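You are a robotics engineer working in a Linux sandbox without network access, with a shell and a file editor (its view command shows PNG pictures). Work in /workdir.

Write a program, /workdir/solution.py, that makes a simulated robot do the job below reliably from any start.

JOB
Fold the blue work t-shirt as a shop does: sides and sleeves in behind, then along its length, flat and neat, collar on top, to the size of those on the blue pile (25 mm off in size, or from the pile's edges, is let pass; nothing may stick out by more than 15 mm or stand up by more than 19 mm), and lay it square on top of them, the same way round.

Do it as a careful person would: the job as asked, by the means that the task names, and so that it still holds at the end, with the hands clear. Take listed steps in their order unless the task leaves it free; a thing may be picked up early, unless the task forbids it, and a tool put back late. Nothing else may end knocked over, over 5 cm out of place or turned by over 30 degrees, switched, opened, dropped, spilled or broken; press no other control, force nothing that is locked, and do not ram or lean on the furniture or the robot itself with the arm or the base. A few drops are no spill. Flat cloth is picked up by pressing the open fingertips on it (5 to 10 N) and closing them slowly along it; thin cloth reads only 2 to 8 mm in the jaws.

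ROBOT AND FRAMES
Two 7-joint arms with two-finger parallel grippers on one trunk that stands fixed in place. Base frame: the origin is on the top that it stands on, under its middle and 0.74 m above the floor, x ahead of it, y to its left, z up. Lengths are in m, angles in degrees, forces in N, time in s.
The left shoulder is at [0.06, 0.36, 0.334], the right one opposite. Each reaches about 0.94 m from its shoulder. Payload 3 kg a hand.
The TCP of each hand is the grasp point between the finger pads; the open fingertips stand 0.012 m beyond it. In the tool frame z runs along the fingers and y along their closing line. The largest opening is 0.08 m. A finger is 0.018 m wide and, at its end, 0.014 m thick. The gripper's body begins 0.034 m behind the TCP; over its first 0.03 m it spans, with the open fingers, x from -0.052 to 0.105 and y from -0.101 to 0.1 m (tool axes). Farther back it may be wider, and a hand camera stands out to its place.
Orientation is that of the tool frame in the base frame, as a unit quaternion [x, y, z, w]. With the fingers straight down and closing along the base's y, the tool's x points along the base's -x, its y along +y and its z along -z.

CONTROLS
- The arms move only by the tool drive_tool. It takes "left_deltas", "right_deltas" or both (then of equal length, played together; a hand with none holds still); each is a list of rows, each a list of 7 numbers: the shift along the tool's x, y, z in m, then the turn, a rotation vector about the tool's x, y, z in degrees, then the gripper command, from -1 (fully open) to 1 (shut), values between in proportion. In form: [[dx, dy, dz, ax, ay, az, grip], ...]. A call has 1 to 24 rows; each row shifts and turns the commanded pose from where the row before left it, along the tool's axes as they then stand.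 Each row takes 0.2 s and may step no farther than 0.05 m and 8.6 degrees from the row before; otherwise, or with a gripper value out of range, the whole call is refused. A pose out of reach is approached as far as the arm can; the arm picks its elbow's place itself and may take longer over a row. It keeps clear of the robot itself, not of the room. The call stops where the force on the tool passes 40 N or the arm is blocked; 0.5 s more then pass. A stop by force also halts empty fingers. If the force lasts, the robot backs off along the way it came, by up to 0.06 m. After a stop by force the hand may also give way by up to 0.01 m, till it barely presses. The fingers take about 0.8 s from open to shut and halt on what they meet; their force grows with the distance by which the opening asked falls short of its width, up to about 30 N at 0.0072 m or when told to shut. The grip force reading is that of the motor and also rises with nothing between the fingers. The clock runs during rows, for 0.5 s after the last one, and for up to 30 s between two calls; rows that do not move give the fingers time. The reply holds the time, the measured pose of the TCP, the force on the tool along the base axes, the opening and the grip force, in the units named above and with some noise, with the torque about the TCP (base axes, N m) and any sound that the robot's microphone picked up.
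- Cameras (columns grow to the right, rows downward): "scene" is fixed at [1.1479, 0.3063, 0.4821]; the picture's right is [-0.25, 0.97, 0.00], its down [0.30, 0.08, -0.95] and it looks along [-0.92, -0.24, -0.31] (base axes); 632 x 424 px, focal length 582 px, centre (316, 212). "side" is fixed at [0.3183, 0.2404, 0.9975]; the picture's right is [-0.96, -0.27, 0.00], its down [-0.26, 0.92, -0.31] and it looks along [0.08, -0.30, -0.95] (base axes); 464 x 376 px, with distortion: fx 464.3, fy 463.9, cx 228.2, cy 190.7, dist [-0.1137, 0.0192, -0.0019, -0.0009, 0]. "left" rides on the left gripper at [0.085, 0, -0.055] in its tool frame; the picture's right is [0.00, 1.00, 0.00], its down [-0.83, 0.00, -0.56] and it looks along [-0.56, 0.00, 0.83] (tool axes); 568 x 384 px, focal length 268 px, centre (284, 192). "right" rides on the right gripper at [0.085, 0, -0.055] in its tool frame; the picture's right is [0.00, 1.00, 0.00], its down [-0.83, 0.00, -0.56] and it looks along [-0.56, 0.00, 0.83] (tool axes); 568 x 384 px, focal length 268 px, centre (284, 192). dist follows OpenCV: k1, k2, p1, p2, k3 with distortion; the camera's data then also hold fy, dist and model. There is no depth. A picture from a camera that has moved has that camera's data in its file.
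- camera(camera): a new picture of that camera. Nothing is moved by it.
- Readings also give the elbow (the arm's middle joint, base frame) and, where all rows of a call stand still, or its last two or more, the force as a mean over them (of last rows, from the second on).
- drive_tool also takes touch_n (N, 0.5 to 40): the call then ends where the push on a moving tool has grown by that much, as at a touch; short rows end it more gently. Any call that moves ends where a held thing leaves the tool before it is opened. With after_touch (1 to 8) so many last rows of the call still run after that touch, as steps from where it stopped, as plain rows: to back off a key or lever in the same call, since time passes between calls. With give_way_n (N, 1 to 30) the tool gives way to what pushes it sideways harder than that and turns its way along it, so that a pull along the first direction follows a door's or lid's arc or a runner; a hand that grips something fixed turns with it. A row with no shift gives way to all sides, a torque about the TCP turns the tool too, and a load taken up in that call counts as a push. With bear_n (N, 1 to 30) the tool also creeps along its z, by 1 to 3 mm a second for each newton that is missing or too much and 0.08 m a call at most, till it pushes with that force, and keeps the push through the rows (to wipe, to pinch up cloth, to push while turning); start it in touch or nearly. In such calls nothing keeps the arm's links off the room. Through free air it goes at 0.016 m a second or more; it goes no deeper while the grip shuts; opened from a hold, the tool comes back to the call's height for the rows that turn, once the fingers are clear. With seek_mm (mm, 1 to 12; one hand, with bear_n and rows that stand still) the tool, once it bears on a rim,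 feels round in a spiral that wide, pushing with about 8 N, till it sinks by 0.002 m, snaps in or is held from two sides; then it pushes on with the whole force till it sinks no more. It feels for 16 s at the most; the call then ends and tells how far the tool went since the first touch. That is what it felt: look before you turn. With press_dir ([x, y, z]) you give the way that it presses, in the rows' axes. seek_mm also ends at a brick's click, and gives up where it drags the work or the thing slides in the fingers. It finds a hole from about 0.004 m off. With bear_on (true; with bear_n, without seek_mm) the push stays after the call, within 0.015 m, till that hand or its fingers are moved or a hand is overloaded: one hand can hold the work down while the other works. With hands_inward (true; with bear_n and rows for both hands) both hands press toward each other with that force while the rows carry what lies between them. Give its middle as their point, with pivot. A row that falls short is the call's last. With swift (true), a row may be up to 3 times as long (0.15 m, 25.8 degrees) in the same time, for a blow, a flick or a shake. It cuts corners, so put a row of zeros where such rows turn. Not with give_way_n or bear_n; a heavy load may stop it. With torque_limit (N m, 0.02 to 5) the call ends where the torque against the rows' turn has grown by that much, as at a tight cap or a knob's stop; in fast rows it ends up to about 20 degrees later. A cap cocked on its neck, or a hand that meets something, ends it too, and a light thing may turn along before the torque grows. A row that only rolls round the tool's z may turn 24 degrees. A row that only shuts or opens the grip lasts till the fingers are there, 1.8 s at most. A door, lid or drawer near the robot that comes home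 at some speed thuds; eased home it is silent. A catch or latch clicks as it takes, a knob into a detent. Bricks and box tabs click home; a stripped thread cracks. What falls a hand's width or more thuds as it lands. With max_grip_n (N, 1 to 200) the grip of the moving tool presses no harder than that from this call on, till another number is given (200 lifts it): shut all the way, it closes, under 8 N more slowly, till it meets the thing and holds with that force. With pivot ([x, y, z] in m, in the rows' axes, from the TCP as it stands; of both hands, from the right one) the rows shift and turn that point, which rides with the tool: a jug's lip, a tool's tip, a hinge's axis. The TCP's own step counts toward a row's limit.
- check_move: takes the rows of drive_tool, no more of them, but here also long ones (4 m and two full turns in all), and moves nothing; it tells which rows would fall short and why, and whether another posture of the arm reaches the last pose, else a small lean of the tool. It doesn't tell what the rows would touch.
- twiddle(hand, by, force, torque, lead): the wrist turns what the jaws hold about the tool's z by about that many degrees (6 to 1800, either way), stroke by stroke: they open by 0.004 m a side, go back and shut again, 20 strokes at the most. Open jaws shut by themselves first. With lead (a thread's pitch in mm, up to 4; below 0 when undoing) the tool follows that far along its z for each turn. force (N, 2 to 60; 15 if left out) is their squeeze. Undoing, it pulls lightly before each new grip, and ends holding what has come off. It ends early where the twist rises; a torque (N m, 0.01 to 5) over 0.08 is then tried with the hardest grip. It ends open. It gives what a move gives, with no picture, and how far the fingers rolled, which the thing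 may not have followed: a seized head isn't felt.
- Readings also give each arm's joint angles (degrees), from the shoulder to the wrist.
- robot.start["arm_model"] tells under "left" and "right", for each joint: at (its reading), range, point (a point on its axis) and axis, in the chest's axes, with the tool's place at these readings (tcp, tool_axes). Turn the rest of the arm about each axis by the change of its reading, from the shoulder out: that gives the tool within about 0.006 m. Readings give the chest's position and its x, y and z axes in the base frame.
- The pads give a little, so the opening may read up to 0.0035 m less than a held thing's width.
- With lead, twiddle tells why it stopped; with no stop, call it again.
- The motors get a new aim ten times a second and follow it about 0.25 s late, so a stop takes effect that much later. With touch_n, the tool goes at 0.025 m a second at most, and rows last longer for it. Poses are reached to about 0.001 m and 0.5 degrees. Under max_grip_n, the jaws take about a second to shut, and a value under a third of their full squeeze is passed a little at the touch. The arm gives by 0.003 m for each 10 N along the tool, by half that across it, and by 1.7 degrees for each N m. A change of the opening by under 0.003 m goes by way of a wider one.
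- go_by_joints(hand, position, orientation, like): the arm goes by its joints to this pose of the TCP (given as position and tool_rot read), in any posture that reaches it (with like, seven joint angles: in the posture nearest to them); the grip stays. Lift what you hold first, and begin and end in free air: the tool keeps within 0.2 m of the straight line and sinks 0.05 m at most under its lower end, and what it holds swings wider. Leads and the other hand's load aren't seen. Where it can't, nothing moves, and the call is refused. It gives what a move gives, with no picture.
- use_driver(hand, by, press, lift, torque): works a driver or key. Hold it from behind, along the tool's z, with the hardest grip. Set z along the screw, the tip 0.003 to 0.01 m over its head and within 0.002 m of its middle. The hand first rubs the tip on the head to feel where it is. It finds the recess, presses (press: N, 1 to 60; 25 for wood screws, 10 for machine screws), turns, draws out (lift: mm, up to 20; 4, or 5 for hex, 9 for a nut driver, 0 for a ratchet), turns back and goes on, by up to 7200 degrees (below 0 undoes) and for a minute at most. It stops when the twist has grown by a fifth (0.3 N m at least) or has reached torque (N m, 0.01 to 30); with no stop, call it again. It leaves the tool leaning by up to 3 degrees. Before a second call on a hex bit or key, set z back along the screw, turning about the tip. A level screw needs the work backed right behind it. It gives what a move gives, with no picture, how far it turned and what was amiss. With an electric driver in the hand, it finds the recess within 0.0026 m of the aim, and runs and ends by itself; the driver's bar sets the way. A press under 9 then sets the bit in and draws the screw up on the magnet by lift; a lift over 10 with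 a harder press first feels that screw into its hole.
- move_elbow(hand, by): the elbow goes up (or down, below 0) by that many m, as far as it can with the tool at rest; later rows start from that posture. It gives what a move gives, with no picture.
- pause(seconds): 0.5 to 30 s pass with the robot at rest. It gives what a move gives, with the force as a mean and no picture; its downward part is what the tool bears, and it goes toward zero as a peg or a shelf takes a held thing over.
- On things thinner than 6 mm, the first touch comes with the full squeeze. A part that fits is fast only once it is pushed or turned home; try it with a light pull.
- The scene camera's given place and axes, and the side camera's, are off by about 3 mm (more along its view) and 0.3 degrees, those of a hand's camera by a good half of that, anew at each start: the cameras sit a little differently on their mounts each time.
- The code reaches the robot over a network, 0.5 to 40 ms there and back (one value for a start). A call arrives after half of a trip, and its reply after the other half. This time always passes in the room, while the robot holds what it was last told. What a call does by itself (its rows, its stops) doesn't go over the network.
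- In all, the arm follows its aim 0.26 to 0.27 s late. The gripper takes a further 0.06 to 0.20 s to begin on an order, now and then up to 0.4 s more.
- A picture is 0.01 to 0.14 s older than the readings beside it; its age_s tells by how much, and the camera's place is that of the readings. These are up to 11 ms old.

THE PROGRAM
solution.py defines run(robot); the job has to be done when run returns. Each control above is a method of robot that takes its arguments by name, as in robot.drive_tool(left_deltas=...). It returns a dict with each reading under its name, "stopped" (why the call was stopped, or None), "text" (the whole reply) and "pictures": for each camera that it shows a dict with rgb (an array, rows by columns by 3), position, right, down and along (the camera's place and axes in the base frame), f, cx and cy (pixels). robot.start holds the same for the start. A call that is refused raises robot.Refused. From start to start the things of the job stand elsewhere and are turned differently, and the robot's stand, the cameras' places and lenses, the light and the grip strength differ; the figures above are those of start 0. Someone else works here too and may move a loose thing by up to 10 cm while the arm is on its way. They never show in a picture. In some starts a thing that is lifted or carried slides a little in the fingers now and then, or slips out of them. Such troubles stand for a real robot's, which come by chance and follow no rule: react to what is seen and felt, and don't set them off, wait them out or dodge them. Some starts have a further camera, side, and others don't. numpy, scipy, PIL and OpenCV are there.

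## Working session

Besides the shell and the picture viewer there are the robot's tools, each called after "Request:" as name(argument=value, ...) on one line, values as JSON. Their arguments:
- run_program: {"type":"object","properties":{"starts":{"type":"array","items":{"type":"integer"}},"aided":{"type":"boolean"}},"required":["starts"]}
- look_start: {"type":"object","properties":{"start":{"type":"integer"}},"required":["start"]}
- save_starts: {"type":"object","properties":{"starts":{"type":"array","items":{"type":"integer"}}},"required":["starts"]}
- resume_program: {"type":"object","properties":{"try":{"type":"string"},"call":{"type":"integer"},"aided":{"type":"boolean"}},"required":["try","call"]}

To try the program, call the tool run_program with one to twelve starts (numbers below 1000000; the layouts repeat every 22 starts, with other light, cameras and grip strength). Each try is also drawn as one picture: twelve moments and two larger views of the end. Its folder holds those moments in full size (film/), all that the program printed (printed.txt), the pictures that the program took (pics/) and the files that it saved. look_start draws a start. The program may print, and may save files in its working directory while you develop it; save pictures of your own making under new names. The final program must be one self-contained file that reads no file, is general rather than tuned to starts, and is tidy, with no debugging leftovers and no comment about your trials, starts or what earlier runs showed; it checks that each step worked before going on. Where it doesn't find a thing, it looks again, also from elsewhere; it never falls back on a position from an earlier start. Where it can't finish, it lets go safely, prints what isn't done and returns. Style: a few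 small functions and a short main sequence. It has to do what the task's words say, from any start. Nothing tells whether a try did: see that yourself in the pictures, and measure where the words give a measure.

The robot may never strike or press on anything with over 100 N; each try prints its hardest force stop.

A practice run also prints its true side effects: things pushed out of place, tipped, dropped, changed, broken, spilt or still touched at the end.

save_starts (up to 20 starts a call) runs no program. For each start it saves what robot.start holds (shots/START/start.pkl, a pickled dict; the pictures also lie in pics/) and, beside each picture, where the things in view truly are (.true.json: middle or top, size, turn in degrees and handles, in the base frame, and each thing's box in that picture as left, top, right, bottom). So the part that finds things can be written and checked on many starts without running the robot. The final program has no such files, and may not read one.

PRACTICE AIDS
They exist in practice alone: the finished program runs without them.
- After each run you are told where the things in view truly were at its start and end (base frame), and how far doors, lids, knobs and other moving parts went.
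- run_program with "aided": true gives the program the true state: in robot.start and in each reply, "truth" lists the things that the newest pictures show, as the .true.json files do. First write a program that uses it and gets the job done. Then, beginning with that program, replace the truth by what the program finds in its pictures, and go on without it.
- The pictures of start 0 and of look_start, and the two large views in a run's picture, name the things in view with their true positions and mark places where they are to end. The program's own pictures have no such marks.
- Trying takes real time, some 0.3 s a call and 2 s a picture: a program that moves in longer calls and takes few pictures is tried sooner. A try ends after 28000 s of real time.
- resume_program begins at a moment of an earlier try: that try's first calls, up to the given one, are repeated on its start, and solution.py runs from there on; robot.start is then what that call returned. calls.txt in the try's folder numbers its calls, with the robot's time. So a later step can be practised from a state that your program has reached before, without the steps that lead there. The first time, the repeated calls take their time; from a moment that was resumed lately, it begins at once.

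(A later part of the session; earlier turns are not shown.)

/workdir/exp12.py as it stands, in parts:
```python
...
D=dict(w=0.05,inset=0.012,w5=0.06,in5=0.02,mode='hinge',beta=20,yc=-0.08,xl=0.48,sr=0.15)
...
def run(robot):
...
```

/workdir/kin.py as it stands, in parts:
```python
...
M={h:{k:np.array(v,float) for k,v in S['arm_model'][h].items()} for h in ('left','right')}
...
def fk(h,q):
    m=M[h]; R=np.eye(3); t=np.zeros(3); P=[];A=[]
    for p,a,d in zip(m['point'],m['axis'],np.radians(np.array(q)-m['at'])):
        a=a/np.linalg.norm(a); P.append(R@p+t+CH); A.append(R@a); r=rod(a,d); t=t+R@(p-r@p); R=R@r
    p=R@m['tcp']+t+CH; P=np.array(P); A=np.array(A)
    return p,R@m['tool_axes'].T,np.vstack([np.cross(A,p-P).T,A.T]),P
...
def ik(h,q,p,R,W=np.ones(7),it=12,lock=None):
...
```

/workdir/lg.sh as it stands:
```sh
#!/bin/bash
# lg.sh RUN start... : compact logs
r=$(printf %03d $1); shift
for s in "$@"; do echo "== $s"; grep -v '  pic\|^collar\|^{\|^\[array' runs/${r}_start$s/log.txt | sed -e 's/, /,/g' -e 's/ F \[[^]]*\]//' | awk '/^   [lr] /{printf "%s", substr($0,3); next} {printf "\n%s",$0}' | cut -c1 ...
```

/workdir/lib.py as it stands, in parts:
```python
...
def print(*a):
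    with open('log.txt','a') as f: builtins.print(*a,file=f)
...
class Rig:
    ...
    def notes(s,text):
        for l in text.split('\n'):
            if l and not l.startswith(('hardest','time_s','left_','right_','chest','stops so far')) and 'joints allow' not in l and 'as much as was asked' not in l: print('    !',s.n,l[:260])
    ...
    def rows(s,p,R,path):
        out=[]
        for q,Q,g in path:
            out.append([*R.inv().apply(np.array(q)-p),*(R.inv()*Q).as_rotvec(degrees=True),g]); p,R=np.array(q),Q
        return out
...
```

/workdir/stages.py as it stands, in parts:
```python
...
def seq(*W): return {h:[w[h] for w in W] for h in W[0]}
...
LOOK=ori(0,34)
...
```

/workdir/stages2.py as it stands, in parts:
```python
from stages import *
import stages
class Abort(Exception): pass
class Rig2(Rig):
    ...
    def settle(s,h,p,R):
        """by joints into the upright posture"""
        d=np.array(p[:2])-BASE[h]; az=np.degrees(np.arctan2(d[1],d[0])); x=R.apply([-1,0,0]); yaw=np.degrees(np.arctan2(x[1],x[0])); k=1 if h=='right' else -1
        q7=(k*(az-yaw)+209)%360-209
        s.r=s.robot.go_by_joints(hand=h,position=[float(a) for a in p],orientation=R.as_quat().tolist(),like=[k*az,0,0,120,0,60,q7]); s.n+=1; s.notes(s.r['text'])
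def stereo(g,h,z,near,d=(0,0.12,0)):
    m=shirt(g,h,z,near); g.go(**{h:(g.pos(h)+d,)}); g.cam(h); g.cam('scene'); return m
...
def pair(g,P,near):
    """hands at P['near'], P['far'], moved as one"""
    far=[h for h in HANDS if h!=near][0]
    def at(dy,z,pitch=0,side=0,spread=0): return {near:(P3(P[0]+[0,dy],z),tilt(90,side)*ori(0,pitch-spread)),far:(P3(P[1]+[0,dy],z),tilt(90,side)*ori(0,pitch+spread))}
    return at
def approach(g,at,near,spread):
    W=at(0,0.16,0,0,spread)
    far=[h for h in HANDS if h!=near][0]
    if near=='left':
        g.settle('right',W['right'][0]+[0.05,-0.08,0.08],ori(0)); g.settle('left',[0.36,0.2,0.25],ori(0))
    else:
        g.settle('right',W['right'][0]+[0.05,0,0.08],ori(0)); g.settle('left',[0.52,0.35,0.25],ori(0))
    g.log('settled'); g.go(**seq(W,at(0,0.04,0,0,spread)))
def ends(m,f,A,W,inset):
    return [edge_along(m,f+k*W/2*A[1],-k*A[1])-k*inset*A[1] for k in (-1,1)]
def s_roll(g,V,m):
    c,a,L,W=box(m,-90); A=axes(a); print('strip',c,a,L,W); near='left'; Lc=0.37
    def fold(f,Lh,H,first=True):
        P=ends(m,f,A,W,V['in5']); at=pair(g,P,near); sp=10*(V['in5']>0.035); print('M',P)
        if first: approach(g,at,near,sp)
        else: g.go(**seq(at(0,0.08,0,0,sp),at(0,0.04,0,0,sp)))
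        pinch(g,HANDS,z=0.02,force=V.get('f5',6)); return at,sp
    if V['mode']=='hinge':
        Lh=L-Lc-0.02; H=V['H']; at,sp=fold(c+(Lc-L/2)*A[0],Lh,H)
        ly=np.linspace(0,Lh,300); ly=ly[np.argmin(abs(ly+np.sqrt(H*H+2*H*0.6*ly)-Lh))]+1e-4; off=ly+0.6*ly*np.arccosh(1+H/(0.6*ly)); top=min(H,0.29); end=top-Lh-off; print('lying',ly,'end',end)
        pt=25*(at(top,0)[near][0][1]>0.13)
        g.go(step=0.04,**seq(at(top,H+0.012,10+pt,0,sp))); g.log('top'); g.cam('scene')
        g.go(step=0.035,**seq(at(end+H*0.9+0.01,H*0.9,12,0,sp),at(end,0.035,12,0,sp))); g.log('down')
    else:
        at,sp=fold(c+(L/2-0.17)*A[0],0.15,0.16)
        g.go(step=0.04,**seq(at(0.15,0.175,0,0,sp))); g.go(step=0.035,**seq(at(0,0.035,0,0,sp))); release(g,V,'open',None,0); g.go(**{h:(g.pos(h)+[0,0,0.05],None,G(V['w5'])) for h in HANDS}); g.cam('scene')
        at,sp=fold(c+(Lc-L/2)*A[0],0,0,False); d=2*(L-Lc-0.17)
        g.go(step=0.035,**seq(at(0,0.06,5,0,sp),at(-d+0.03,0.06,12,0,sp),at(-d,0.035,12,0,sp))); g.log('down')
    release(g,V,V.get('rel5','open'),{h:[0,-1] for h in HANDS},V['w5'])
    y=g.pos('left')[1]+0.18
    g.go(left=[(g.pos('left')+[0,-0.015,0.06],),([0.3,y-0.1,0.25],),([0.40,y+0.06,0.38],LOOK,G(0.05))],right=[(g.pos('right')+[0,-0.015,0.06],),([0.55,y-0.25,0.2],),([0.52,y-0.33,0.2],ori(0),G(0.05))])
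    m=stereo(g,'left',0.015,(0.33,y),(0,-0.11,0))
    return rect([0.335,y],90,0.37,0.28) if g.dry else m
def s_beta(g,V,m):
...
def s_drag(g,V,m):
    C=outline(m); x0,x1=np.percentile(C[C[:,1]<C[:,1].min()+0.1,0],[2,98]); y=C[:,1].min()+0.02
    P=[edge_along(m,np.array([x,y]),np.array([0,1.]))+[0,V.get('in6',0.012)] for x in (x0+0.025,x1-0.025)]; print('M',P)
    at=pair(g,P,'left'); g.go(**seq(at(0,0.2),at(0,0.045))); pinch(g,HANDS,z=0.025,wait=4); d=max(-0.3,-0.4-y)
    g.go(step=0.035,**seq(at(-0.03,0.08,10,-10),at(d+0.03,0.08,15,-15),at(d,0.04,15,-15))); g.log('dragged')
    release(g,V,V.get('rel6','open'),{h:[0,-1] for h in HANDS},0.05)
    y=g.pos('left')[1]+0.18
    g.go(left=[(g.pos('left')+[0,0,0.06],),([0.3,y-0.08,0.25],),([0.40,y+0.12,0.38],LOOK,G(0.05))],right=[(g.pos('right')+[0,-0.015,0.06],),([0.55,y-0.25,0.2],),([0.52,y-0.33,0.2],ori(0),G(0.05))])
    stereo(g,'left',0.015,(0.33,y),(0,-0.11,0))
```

```bash
cd /workdir && cat >> kin.py <<'E'
def upright(h,p,R):
    """posture with joint 3 at zero"""
    d=np.array(p[:2])-M[h]['point'][0][:2]; k=1 if h=='right' else -1; az=np.degrees(np.arctan2(d[1],d[0])); x=R.apply([-1,0,0]); yaw=np.degrees(np.arctan2(x[1],x[0]))
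    return ik(h,[k*az,0,0,120,0,60,(k*(az-yaw)+209)%360-209],np.array(p),R,it=80,lock=2)
def balls(h,q):
    p,R,J,P=fk(h,q); A=J[3:].T; B=[]
    def seg(a,b,r,n,name): B.extend((*(a+(b-a)*t),r,name) for t in np.linspace(0,1,n))
    seg(P[0]-[0,0,0.3],P[0],0.075,5,0); seg(P[1]-0.06*A[1],P[1]+0.06*A[1],0.07,3,1); seg(P[1],P[2],0.065,5,2); seg(P[3]-0.055*A[3],P[3]+0.055*A[3],0.06,3,3); seg(P[2],P[3],0.06,2,3)
    u=(P[4]-P[3]); u/=np.linalg.norm(u); e=P[4]-abs((P[4]-P[3])@A[4])*A[4]*np.sign((P[4]-P[3])@A[4]); seg(e,P[4],0.06,6,4); seg(P[5]-0.04*A[5],P[5]+0.04*A[5],0.055,2,5); seg(p-0.25*R[:,2],p-0.12*R[:,2],0.05,3,6)
    for y in (-0.07,0,0.07): B.append((*(p+R@[0,y,-0.07]),0.035,7))
    B.append((*(p+R@[0.08,0,-0.06]),0.028,7))
    return np.array(B)
def clear(q):
    L,Rr=balls('left',q['left']),balls('right',q['right']); D=np.linalg.norm(L[:,None,:3]-Rr[None,:,:3],axis=2)-L[:,None,3]-Rr[None,:,3]; i,j=np.unravel_index(D.argmin(),D.shape)
    out={'arms':(D.min(),f'{L[i,4]:.0f}-{Rr[j,4]:.0f}')}
    for h,B in (('left',L),('right',Rr)):
        out['back'+h[0]]=((B[:,0]-B[:,3]).min()+0.2,''); out['post'+h[0]]=((np.hypot(B[:,0],B[:,1])-B[:,3]).min()-0.03,''); b=B[(B[:,4]>1)]; out['bench'+h[0]]=((b[:,2]-b[:,3]).min(),'')
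        lo,hi=M[h]['range'].T; m=np.minimum(q[h]-lo,hi-q[h]); out['lim'+h[0]]=(m.min()/200,f'q{m.argmin()+1}')
        a,b=B[B[:,4]<=2],B[B[:,4]>=5]; out['self'+h[0]]=((np.linalg.norm(a[:,None,:3]-b[None,:,:3],axis=2)-a[:,None,3]-b[None,:,3]).min(),'')
    return out
E
cat > fitk.py <<'E'
"""fitk.py start pic : run solution.py on a kinematic model, print tight spots"""
import sys,re,os,numpy as np,kin,mock,lib
from scipy.spatial.transform import Rotation as Rot
H=('left','right')
class K(mock.Mock):
    def drive_tool(s,left_deltas=None,right_deltas=None,**kw):
        old=s.r; r=super().drive_tool(left_deltas,right_deltas,**kw); rows={'left':left_deltas,'right':right_deltas}
        st={h:[np.array(old[h+'_position']),Rot.from_quat(old[h+'_tool_rot']),np.array(old[h+'_joint angles'],float)] for h in H}; worst={}; E=0
        for i in range(len(left_deltas or right_deltas)):
            for h in H:
                if not rows[h]: continue
                a=rows[h][i]; p,R,q=st[h]; p=p+R.apply(a[:3]); R=R*Rot.from_rotvec(a[3:6],degrees=True); q2,e=kin.ik(h,q,p,R); E=max(E,e); st[h]=[p,R,q2]
            for k,v in kin.clear({h:st[h][2] for h in H}).items():
                if v[0]<worst.get(k,(9,))[0]: worst[k]=(*v,i)
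        for h in H: r[h+'_joint angles']=st[h][2]
        bad={k:f'{v[0]:.3f} {v[1]} row{v[2]}' for k,v in worst.items() if v[0]<0.02}
        if bad or E>0.002: lib.print('    ??',bad,'short %.3f'%E if E>0.002 else '',[np.round(st[h][0],2).tolist() for h in H if rows[h]])
        return r
    def go_by_joints(s,hand,position,orientation,like=None):
        r=super().go_by_joints(hand,position,orientation,like); r[hand+'_joint angles']=kin.ik(hand,like,np.array(position),Rot.from_quat(orientation),it=60)[0]
        bad={k:f'{v[0]:.3f} {v[1]}' for k,v in kin.clear({h:np.array(r[h+'_joint angles']) for h in H}).items() if v[0]<0.02}
        if bad: lib.print('    ?? joints',hand,bad)
        return r
import solution
i=int(sys.argv[1]); os.makedirs(f'runs/999_start{i}',exist_ok=True); pic=os.path.abspath(sys.argv[2] if len(sys.argv)>2 else f'runs/011_start{i}/pics/003_right.png'); m=K(i,pic)
os.chdir(f'runs/999_start{i}'); open('log.txt','w').close(); solution.run(m)
E
python3 - <<'E'
s=open('/workdir/stages2.py').read()
a=s.index("        d=np.array(p[:2])-BASE[h]"); b=s.index("def stereo")
s=s[:a]+"""        s.r=s.robot.go_by_joints(hand=h,position=[float(a) for a in p],orientation=R.as_quat().tolist(),like=kin.upright(h,p,R)[0].tolist()); s.n+=1; s.notes(s.r['text'])
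"""+s[b:]
s=s.replace("import stages\n","import stages,kin\n")
a=s.index("    W=at(0,0.16"); b=s.index("def ends")
s=s[:a]+"""    W=at(0,0.15,0,0,spread)
    if near=='left':
        g.settle('right',*W['right']); g.settle('left',*W['left'])
    else:
        g.settle('left',*W['left']); g.settle('right',*W['right'])
    g.log('settled'); g.go(**seq(at(0,0.04,0,0,spread)))
"""+s[b:]
s=s.replace("        pt=25*(at(top,0)[near][0][1]>0.13)\n","        pt=5\n")
s=s.replace("""    g.go(left=[(g.pos('left')+[0,-0.015,0.06],),([0.3,y-0.1,0.25],),([0.40,y+0.06,0.38],LOOK,G(0.05))],right=[(g.pos('right')+[0,-0.015,0.06],),([0.55,y-0.25,0.2],),([0.52,y-0.33,0.2],ori(0),G(0.05))])
    m=stereo(g,'left',0.015,(0.33,y),(0,-0.11,0))
""","    m=survey(g,y)\n")
s=s.replace("""    g.go(left=[(g.pos('left')+[0,0,0.06],),([0.3,y-0.08,0.25],),([0.40,y+0.12,0.38],LOOK,G(0.05))],right=[(g.pos('right')+[0,-0.015,0.06],),([0.55,y-0.25,0.2],),([0.52,y-0.33,0.2],ori(0),G(0.05))])
    stereo(g,'left',0.015,(0.33,y),(0,-0.11,0))
""","    survey(g,y)\n")
s=s.replace("def s_roll(","""def survey(g,y):
    g.go(left=[(g.pos('left')+[0,-0.015,0.06],),([0.27,max(y-0.1,-0.1),0.2],),([0.38,max(y+0.06,0.0),0.38],LOOK,G(0.05))],right=[(g.pos('right')+[0,-0.015,0.06],),([0.58,y-0.2,0.15],),([0.68,min(y-0.25,-0.3),0.2],ori(0,10),G(0.05))]); g.log('survey')
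    return stereo(g,'left',0.015,(0.33,y),(0,0.11,0))
def s_roll(""")
s=s.replace("at=pair(g,P,'left'); g.go(**seq(at(0,0.2),at(0,0.045)))","at=pair(g,P,'left'); g.go(**seq(at(0,0.15),at(0,0.045)))")
open('/workdir/stages2.py','w').write(s)
s=open('/workdir/exp12.py').read()
a=s.index("VAR="); b=s.index("def run")
s=s[:a]+"""VAR={0:dict(H=0.30,yc=-0.12),1:dict(H=0.30,yc=-0.12,in5=0.04,w5=0.08,f5=9,rel='comb',rel5='press',rel6='comb',sweep=0.06),
     2:dict(H=0.25,rel='press',rel5='comb',sweep=0.06),3:dict(H=0.25,in5=0.04,w5=0.08,f5=9,rel='comb',rel6='press'),
     4:dict(H=0.20,yc=-0.04,rel='comb',rel5='press',sweep=0.08),6:dict(H=0.20,yc=-0.04,in5=0.034,rel='press',rel5='comb'),
     7:dict(H=0.15,yc=0.02,rel='comb',rel5='comb',sweep=0.06),8:dict(H=0.15,yc=0.02,in5=0.03,rel5='press'),
     9:dict(mode='track',yc=0.04,rel='comb',sweep=0.06),10:dict(mode='track',yc=0.04,in5=0.03,rel='press',rel5='comb'),
     11:dict(mode='beta',in5=0.025,rel='comb',sweep=0.06),16:dict(mode='beta',in5=0.04,rel='press')}
"""+s[b:]
open('/workdir/exp12.py','w').write(s)
E
cp exp12.py solution.py; for i in 1 4 7 9 16; do python3 fitk.py $i; done; ./lg.sh 999 1 7 16 | cut -c1-200;  ./lg.sh 999 4 9 | grep '??\|=='
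```

```text
== 1

    ?? {'liml': '0.018 q4 row11'}  [[0.37,0.29,0.08],[0.18,0.09,0.08]]
    ?? {'liml': '0.018 q4 row0'}  [[0.37,0.29,0.08],[0.18,0.09,0.08]]
    ?? {'liml': '0.018 q4 row0'}  [[0.37,0.29,0.08],[0.18,0.09,0.08]]
[6 0s sim 9.9] pinch l [0.37,0.292,0.085] w 0.003 q [-28,-2,43,170,8,11,52] r [0.177,0.089,0.085] w 0.003 q [53,16,20,144,-14,22,41]
    ?? {'backr': '0.010  row11'}  [[0.48,-0.2,0.69],[0.2,-0.2,0.69]]
[7 0s sim 14.6] hang l [0.48,-0.2,0.69] w 0.003 q [4,24,61,61,3,67,76] r [0.2,-0.2,0.69] w 0.003 q [20,-31,31,94,-27,143,25]
    ?? {'arms': '-0.056 4-6 row8'}  [[0.48,0.17,0.28],[0.2,0.17,0.28]]
[9 0s sim 17.9] laid l [0.48,0.17,0.28] w 0.003 q [-38,-15,52,137,41,64,9] r [0.2,0.17,0.28] w 0.003 q [25,26,57,102,-14,85,88]
    ?? {'arms': '-0.018 4-6 row0'}  [[0.2,0.17,0.28]]
    ?? {'arms': '-0.040 4-6 row1'}  [[0.48,0.3,0.18],[0.47,-0.22,0.4]]
[12 0s sim 21.9] let go B l [0.48,0.3,0.18] w 0.003 q [-46,-2,48,144,29,50,-18] r [0.47,-0.22,0.4] w 0.05 q [-19,-1,34,107,9,106,14]
tip [ 0.50727243 -0.22327243]
[16 1s sim 28.6] swept l [0.48,0.3,0.18] w 0.003 q [-46,-2,48,144,29,50,-18] r [0.563,-0.201,0.085] w 0.003 q [-11,24,26,131,-22,29,33]
hem [ 0.48   -0.2125]
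[21 1s sim 35.8] pinch l [0.48,0.3,0.18] w 0.003 q [-46,-2,48,144,29,50,-18] r [0.48,-0.212,0.085] w 0.003 q [-16,15,31,147,-21,22,35]
[22 1s sim 38.9] line up l [0.47,0.18,0.54] w 0.003 q [-39,-26,47,103,19,100,7] r [0.47,-0.42,0.54] w 0.003 q [-32,-23,19,109,6,97,-15]
[23 1s sim 41.4] taut l [0.47,0.23,0.54] w 0.003 q [-39,-27,42,106,18,100,1] r [0.47,-0.47,0.54] w 0.003 q [-34,-20,16,108,4,97,-19]
half 0.35000000000000003
    ?? {'backl': '-0.003  row10'}  [[0.22,0.23,0.26],[0.22,-0.47,0.26]]
[24 1s sim 44.1] near l [0.22,0.23,0.26] w 0.003 q [-23,-43,46,158,31,102,-5] r [0.22,-0.47,0.26] w 0.003 q [-35,-34,15,161,-8,90,-22]
    ?? {'backl': '0.008  row0'}  [[0.48,0.23,0.08],[0.48,-0.47,0.08]]
[25 1s sim 47.0] down l [0.475,0.23,0.085] w 0.003 q [-36,18,47,148,-35,24,42] r [0.475,-0.47,0.085] w 0.003 q [-35,11,18,150,-11,19,-7]
strip [ 0.335 -0.1  ] -90.0 0.6960000000000002 0.27800000000000014
M [array([ 0.2355,-0.122 ]),array([ 0.4345,-0.122 ])]
[33 1s sim 57.1] settled l [0.236,-0.122,0.15] w 0.08 q [71,10,0,137,-19,31,87] r [0.435,-0.122,0.15] w 0.08 q [31,5,0,142,8,42,25]
[36 1s sim 61.4] pinch l [0.236,-0.122,0.085] w 0.003 q [72,20,-2,136,-23,23,91] r [0.435,-0.122,0.085] w 0.003 q [31,14,0,142,9,33,23]
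lying 0.004193645484949835 end -0.03398869237099367
[37 1s sim 64.1] top l [0.236,0.168,0.312] w 0.003 q [57,-54,-11,165,-5,72,52] r [0.435,0.168,0.312] w 0.003 q [42,30,9,79,14,88,48]
[39 1s sim 67.4] down l [0.236,-0.156,0.085] w 0.003 q [72,24,-1,128,5,29,67] r [0.435,-0.156,0.085] w 0.003 q [26,16,-1,137,13,48,15]
[42 1s sim 73.3] survey l [0.38,0.084,0.38] w 0.05 q [55,-6,-22,117,16,98,32] r [0.68,-0.3,0.2] w 0.05 q [14,27,-10,100,6,64,2]
M [array([ 0.221 ,-0.1485]),array([ 0.449 ,-0.1485])]
[49 1s sim 80.9] pinch l [0.221,-0.148,0.085] w 0.003 q [72,22,0,130,0,27,72] r [0.449,-0.148,0.085] w 0.003 q [30,12,-2,148,1,20,28]
    ?? {'arms': '-0.001 7-0 row7'}  [[0.22,-0.41,0.08],[0.45,-0.41,0.08]]
[50 1s sim 83.6] dragged l [0.221,-0.409,0.085] w 0.003 q [67,57,12,72,13,43,62] r [0.449,-0.409,0.085] w 0.003 q [18,11,-20,147,-18,38,16]
    ?? {'arms': '0.005 7-0 row0','postl': '0.014  row4'}  [[0.22,-0.46,0.08],[0.45,-0.46,0.08]]
    ?? {'arms': '-0.000 6-4 row1','postl': '0.010  row0'}  [[0.38,0.0,0.38],[0.68,-0.53,0.2]]
[52 1s sim 88.8] survey l [0.38,0.0,0.38] w 0.05 q [34,3,6,107,21,97,37] r [0.68,-0.528,0.2] w 0.05 q [0,31,-17,95,7,65,-19]

== 7

[6 0s sim 10.1] pinch l [0.355,0.228,0.085] w 0.003 q [-2,-1,27,169,3,12,79] r [0.207,-0.009,0.085] w 0.003 q [40,6,25,159,-10,15,18]
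    ?? {'backr': '-0.018  row12'}  [[0.48,-0.2,0.69],[0.2,-0.2,0.69]]
[7 0s sim 14.8] hang l [0.48,-0.2,0.69] w 0.003 q [18,18,39,61,16,69,70] r [0.2,-0.2,0.69] w 0.003 q [8,-36,36,95,-25,140,17]
    ?? {'arms': '-0.032 4-6 row9','backr': '0.008  row1','postr': '-0.026  row13'}  [[0.48,0.17,0.28],[0.2,0.17,0.28]]
[9 1s sim 18.1] laid l [0.48,0.17,0.28] w 0.003 q [-7,-10,23,137,34,60,14] r [0.2,0.17,0.28] w 0.003 q [-53,-30,116,101,27,89,57]
    ?? {'arms': '-0.013 4-6 row0','postr': '-0.026  row0'}  [[0.2,0.17,0.28]]
    ?? {'arms': '-0.024 4-6 row0','postr': '-0.018  row0'}  [[0.48,0.3,0.18],[0.47,-0.22,0.4]]
[12 1s sim 22.1] let go B l [0.48,0.3,0.18] w 0.003 q [-13,-1,15,144,28,50,-17] r [0.47,-0.22,0.4] w 0.05 q [-66,43,101,107,-18,110,47]
tip [ 0.50727243 -0.22327243]
[16 1s sim 28.8] swept l [0.48,0.3,0.18] w 0.003 q [-13,-1,15,144,28,50,-17] r [0.563,-0.201,0.085] w 0.003 q [-49,49,65,126,-64,50,59]
hem [ 0.48   -0.2125]
[21 1s sim 36.0] pinch l [0.48,0.3,0.18] w 0.003 q [-13,-1,15,144,28,50,-17] r [0.48,-0.212,0.085] w 0.003 q [-56,39,68,142,-64,41,63]
[22 1s sim 38.9] line up l [0.47,0.32,0.54] w 0.003 q [-14,-22,15,109,6,97,0] r [0.47,-0.28,0.54] w 0.003 q [-94,41,131,107,-27,105,39]
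[23 1s sim 41.4] taut l [0.47,0.37,0.54] w 0.003 q [-16,-22,11,110,4,97,-5] r [0.47,-0.33,0.54] w 0.003 q [-97,45,131,107,-30,107,36]
half 0.35000000000000003
    ?? {'backl': '0.007  row10','selfr': '0.009  row10'}  [[0.22,0.37,0.26],[0.22,-0.33,0.26]]
[24 1s sim 44.1] near l [0.22,0.37,0.26] w 0.003 q [-13,-38,12,164,3,95,-7] r [0.22,-0.33,0.26] w 0.003 q [-117,63,121,162,-23,103,46]
    ?? {'backl': '0.020  row0','selfr': '0.015  row0'}  [[0.48,0.37,0.08],[0.48,-0.33,0.08]]
[25 1s sim 47.0] down l [0.475,0.37,0.085] w 0.003 q [-16,9,13,153,-7,18,4] r [0.475,-0.33,0.085] w 0.003 q [-80,45,74,147,-71,45,52]
strip [0.335 0.039] -90.0 0.6980000000000002 0.27800000000000014
M [array([0.2155,0.018 ]),array([0.4545,0.018 ])]
[33 1s sim 57.1] settled l [0.216,0.018,0.15] w 0.06 q [66,-8,0,161,0,28,66] r [0.454,0.018,0.15] w 0.06 q [44,15,0,128,0,36,44]
[36 1s sim 61.4] pinch l [0.216,0.018,0.085] w 0.003 q [66,5,0,160,0,15,66] r [0.454,0.018,0.085] w 0.003 q [44,24,0,128,0,28,44]
lying 0.10517023411371244 end -0.3822746048306244
    ?? {'liml': '0.001 q4 row5'}  [[0.22,0.17,0.16],[0.45,0.17,0.16]]
[37 1s sim 63.1] top l [0.216,0.168,0.162] w 0.003 q [20,-34,32,174,36,53,19] r [0.454,0.168,0.162] w 0.003 q [45,36,7,92,8,63,46]
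    ?? {'arms': '-0.010 7-0 row16','liml': '0.013 q4 row0'}  [[0.22,-0.36,0.08],[0.45,-0.36,0.08]]
[39 1s sim 67.2] down l [0.216,-0.364,0.085] w 0.003 q [54,59,32,72,-18,59,83] r [0.454,-0.364,0.085] w 0.003 q [14,10,-14,149,4,34,-4]
    ?? {'arms': '-0.009 7-0 row0'}  [[0.22,-0.41,0.08],[0.45,-0.41,0.08]]
    ?? {'arms': '0.001 7-0 row2'}  [[0.38,0.0,0.38],[0.68,-0.48,0.2]]
[41 1s sim 72.2] survey l [0.38,0.0,0.38] w 0.05 q [-2,4,43,107,19,96,38] r [0.68,-0.484,0.2] w 0.05 q [4,29,-18,98,7,65,-16]
M [array([ 0.221 ,-0.4065]),array([ 0.449 ,-0.4065])]
    ?? {'arms': '-0.009 7-0 row12'}  [[0.22,-0.41,0.08],[0.45,-0.41,0.08]]
    ?? {'arms': '-0.003 7-0 row0'}  [[0.22,-0.41,0.08],[0.45,-0.41,0.08]]
    ?? {'arms': '-0.003 7-0 row0'}  [[0.22,-0.41,0.08],[0.45,-0.41,0.08]]
[48 1s sim 80.4] pinch l [0.221,-0.406,0.085] w 0.003 q [62,67,31,55,-32,65,90] r [0.449,-0.406,0.085] w 0.003 q [12,7,-17,157,7,16,-12]
    ?? {'arms': '-0.002 7-0 row3'}  [[0.22,-0.41,0.08],[0.45,-0.41,0.08]]
[49 1s sim 82.3] dragged l [0.221,-0.408,0.085] w 0.003 q [47,66,42,71,-26,45,80] r [0.449,-0.408,0.085] w 0.003 q [22,12,-24,147,-17,38,14]
    ?? {'arms': '0.003 7-0 row0'}  [[0.22,-0.41,0.08],[0.45,-0.41,0.08]]
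    ?? {'arms': '0.002 7-0 row0'}  [[0.38,-0.0,0.38],[0.68,-0.48,0.2]]
[51 2s sim 86.5] survey l [0.38,-0.0,0.38] w 0.05 q [-39,30,92,108,-2,93,58] r [0.68,-0.478,0.2] w 0.05 q [7,29,-20,98,8,65,-16]

== 16

[6 0s sim 10.1] pinch l [0.347,0.208,0.085] w 0.003 q [2,-1,26,169,2,12,97] r [0.261,-0.058,0.085] w 0.003 q [37,4,18,163,-5,14,-11]
    ?? {'backr': '-0.020  row11'}  [[0.48,-0.2,0.69],[0.2,-0.2,0.69]]
[7 0s sim 14.6] hang l [0.48,-0.2,0.69] w 0.003 q [21,17,34,61,18,69,70] r [0.2,-0.2,0.69] w 0.003 q [7,-36,36,95,-25,140,17]
    ?? {'arms': '-0.029 4-6 row9','backr': '0.006  row2','postr': '-0.026  row13'}  [[0.48,0.17,0.28],[0.2,0.17,0.28]]
[9 1s sim 17.9] laid l [0.48,0.17,0.28] w 0.003 q [-2,-9,18,138,33,59,15] r [0.2,0.17,0.28] w 0.003 q [-53,-31,116,101,27,89,57]
    ?? {'arms': '-0.012 4-6 row0','postr': '-0.026  row0'}  [[0.2,0.17,0.28]]
    ?? {'arms': '-0.023 4-6 row0','postr': '-0.018  row0'}  [[0.48,0.3,0.18],[0.47,-0.22,0.4]]
[12 1s sim 21.9] let go B l [0.48,0.3,0.18] w 0.003 q [-8,-1,10,144,27,50,-17] r [0.47,-0.22,0.4] w 0.05 q [-66,43,101,107,-18,110,47]
hem [ 0.48   -0.2125]
[16 1s sim 27.6] pinch l [0.48,0.3,0.18] w 0.003 q [-8,-1,10,144,27,50,-17] r [0.48,-0.212,0.085] w 0.003 q [-59,43,70,142,-67,44,65]
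[17 1s sim 30.7] line up l [0.47,0.22,0.54] w 0.003 q [-5,-19,18,106,7,97,13] r [0.47,-0.38,0.54] w 0.003 q [-101,47,131,107,-33,109,31]
[18 1s sim 33.2] taut l [0.47,0.27,0.54] w 0.003 q [-6,-21,14,108,6,97,7] r [0.47,-0.43,0.54] w 0.003 q [-103,50,130,106,-36,112,27]
half 0.35000000000000003
    ?? {'backl': '0.012  row9','backr': '0.010  row10','selfr': '0.004  row10'}  [[0.22,0.27,0.26],[0.22,-0.43,0.26]]
[19 1s sim 35.9] near l [0.22,0.27,0.26] w 0.003 q [0,-35,17,161,16,95,5] r [0.22,-0.43,0.26] w 0.003 q [-129,69,118,158,-34,116,35]
    ?? {'backr': '0.018  row0','selfr': '0.012  row0'}  [[0.48,0.27,0.08],[0.48,-0.43,0.08]]
[20 1s sim 38.8] down l [0.475,0.27,0.085] w 0.003 q [-6,11,16,151,-9,19,19] r [0.475,-0.43,0.085] w 0.003 q [-99,68,80,145,-85,66,42]
strip [ 0.335 -0.06 ] -90.0 0.6960000000000001 0.27800000000000014
[29 1s sim 50.2] settled l [0.434,0.27,0.15] w 0.06 q [13,-3,0,152,3,41,10] r [0.236,0.27,0.15] w 0.06 q [76,30,0,105,-14,43,86]
[32 1s sim 54.5] pinch l [0.434,0.27,0.085] w 0.003 q [13,8,0,152,4,30,9] r [0.236,0.27,0.085] w 0.003 q [76,37,-1,105,-15,37,88]
    ?? {'arms': '-0.020 4-7 row14'}  [[0.43,0.15,0.67],[0.24,0.15,0.67]]
[33 1s sim 58.0] top l [0.434,0.15,0.67] w 0.003 q [18,13,4,47,18,146,35] r [0.236,0.15,0.67] w 0.003 q [66,20,0,38,11,126,73]
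    ?? {'arms': '-0.007 4-7 row0'}  [[0.43,-0.17,0.35],[0.24,-0.17,0.35]]
[35 1s sim 61.1] mid l [0.434,-0.17,0.35] w 0.003 q [37,39,13,61,22,107,51] r [0.236,-0.17,0.35] w 0.003 q [55,-46,-14,154,4,85,45]
[37 1s sim 64.6] down l [0.434,0.14,0.085] w 0.003 q [26,16,2,137,12,45,18] r [0.236,0.14,0.085] w 0.003 q [75,22,-4,131,3,27,68]

== 4
    ?? {'backl': '-0.023  row0'}  [[0.38,0.5,0.42],[0.42,0.05,0.45]]
    ?? {'backr': '0.008  row11'}  [[0.48,-0.2,0.69],[0.2,-0.2,0.69]]
    ?? {'arms': '-0.032 4-6 row9'}  [[0.48,0.17,0.28],[0.2,0.17,0.28]]
    ?? {'arms': '-0.013 4-6 row0'}  [[0.2,0.17,0.28]]
    ?? {'arms': '-0.025 4-6 row0'}  [[0.48,0.3,0.18],[0.47,-0.22,0.4]]
    ?? {'backl': '0.004  row10','backr': '0.017  row10'}  [[0.22,0.31,0.26],[0.22,-0.39,0.26]]
    ?? {'backl': '0.017  row0'}  [[0.48,0.31,0.08],[0.48,-0.39,0.08]]
    ?? {'liml': '0.011 q4 row7'}  [[0.22,0.16,0.21],[0.45,0.16,0.21]]
    ?? {'arms': '-0.003 7-0 row16'}  [[0.22,-0.32,0.08],[0.45,-0.32,0.08]]
    ?? {'arms': '-0.003 7-0 row0'}  [[0.22,-0.32,0.08],[0.45,-0.32,0.08]]
    ?? {'arms': '-0.003 7-0 row0'}  [[0.22,-0.32,0.08],[0.45,-0.32,0.08]]
    ?? {'arms': '-0.008 7-0 row0'}  [[0.38,0.0,0.38],[0.68,-0.39,0.2]]
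    ?? {'arms': '-0.010 7-0 row11','postl': '0.017  row12'}  [[0.22,-0.31,0.08],[0.45,-0.31,0.08]]
    ?? {'arms': '-0.003 7-0 row0','postl': '0.017  row0'}  [[0.22,-0.31,0.08],[0.45,-0.31,0.08]]
    ?? {'arms': '-0.003 7-0 row0','postl': '0.017  row0'}  [[0.22,-0.31,0.08],[0.45,-0.31,0.08]]
    ?? {'arms': '-0.003 7-0 row0'}  [[0.22,-0.41,0.08],[0.45,-0.41,0.08]]
    ?? {'arms': '0.003 7-0 row0'}  [[0.22,-0.41,0.08],[0.45,-0.41,0.08]]
    ?? {'arms': '0.002 7-0 row0'}  [[0.38,0.0,0.38],[0.68,-0.48,0.2]]
== 9
    ?? {'backr': '-0.011  row12'}  [[0.48,-0.2,0.69],[0.2,-0.2,0.69]]
    ?? {'arms': '-0.045 4-6 row8','backr': '0.015  row1','postr': '0.020  row2'}  [[0.48,0.17,0.28],[0.2,0.17,0.28]]
    ?? {'arms': '-0.016 4-6 row0'}  [[0.2,0.17,0.28]]
    ?? {'arms': '-0.031 4-6 row1'}  [[0.48,0.3,0.18],[0.47,-0.22,0.4]]
    ?? {'backl': '0.019  row10','selfr': '0.018  row10'}  [[0.22,0.39,0.26],[0.22,-0.31,0.26]]
    ?? {'arms': '0.016 6-4 row11'}  [[0.22,-0.28,0.08],[0.45,-0.28,0.08]]
    ?? {'arms': '0.016 6-4 row0'}  [[0.22,-0.28,0.08],[0.45,-0.28,0.08]]
    ?? {'arms': '0.007 6-4 row1'}  [[0.38,0.0,0.38],[0.68,-0.35,0.2]]
    ?? {'arms': '0.006 6-4 row9'}  [[0.22,-0.27,0.08],[0.45,-0.27,0.08]]
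    ?? {'arms': '0.017 6-4 row0'}  [[0.22,-0.27,0.08],[0.45,-0.27,0.08]]
    ?? {'arms': '0.017 6-4 row0'}  [[0.22,-0.27,0.08],[0.45,-0.27,0.08]]
    ?? {'arms': '-0.001 7-0 row3'}  [[0.22,-0.41,0.08],[0.45,-0.41,0.08]]
    ?? {'arms': '0.003 7-0 row0'}  [[0.22,-0.41,0.08],[0.45,-0.41,0.08]]
    ?? {'arms': '0.002 7-0 row0'}  [[0.38,0.0,0.38],[0.68,-0.48,0.2]]
```

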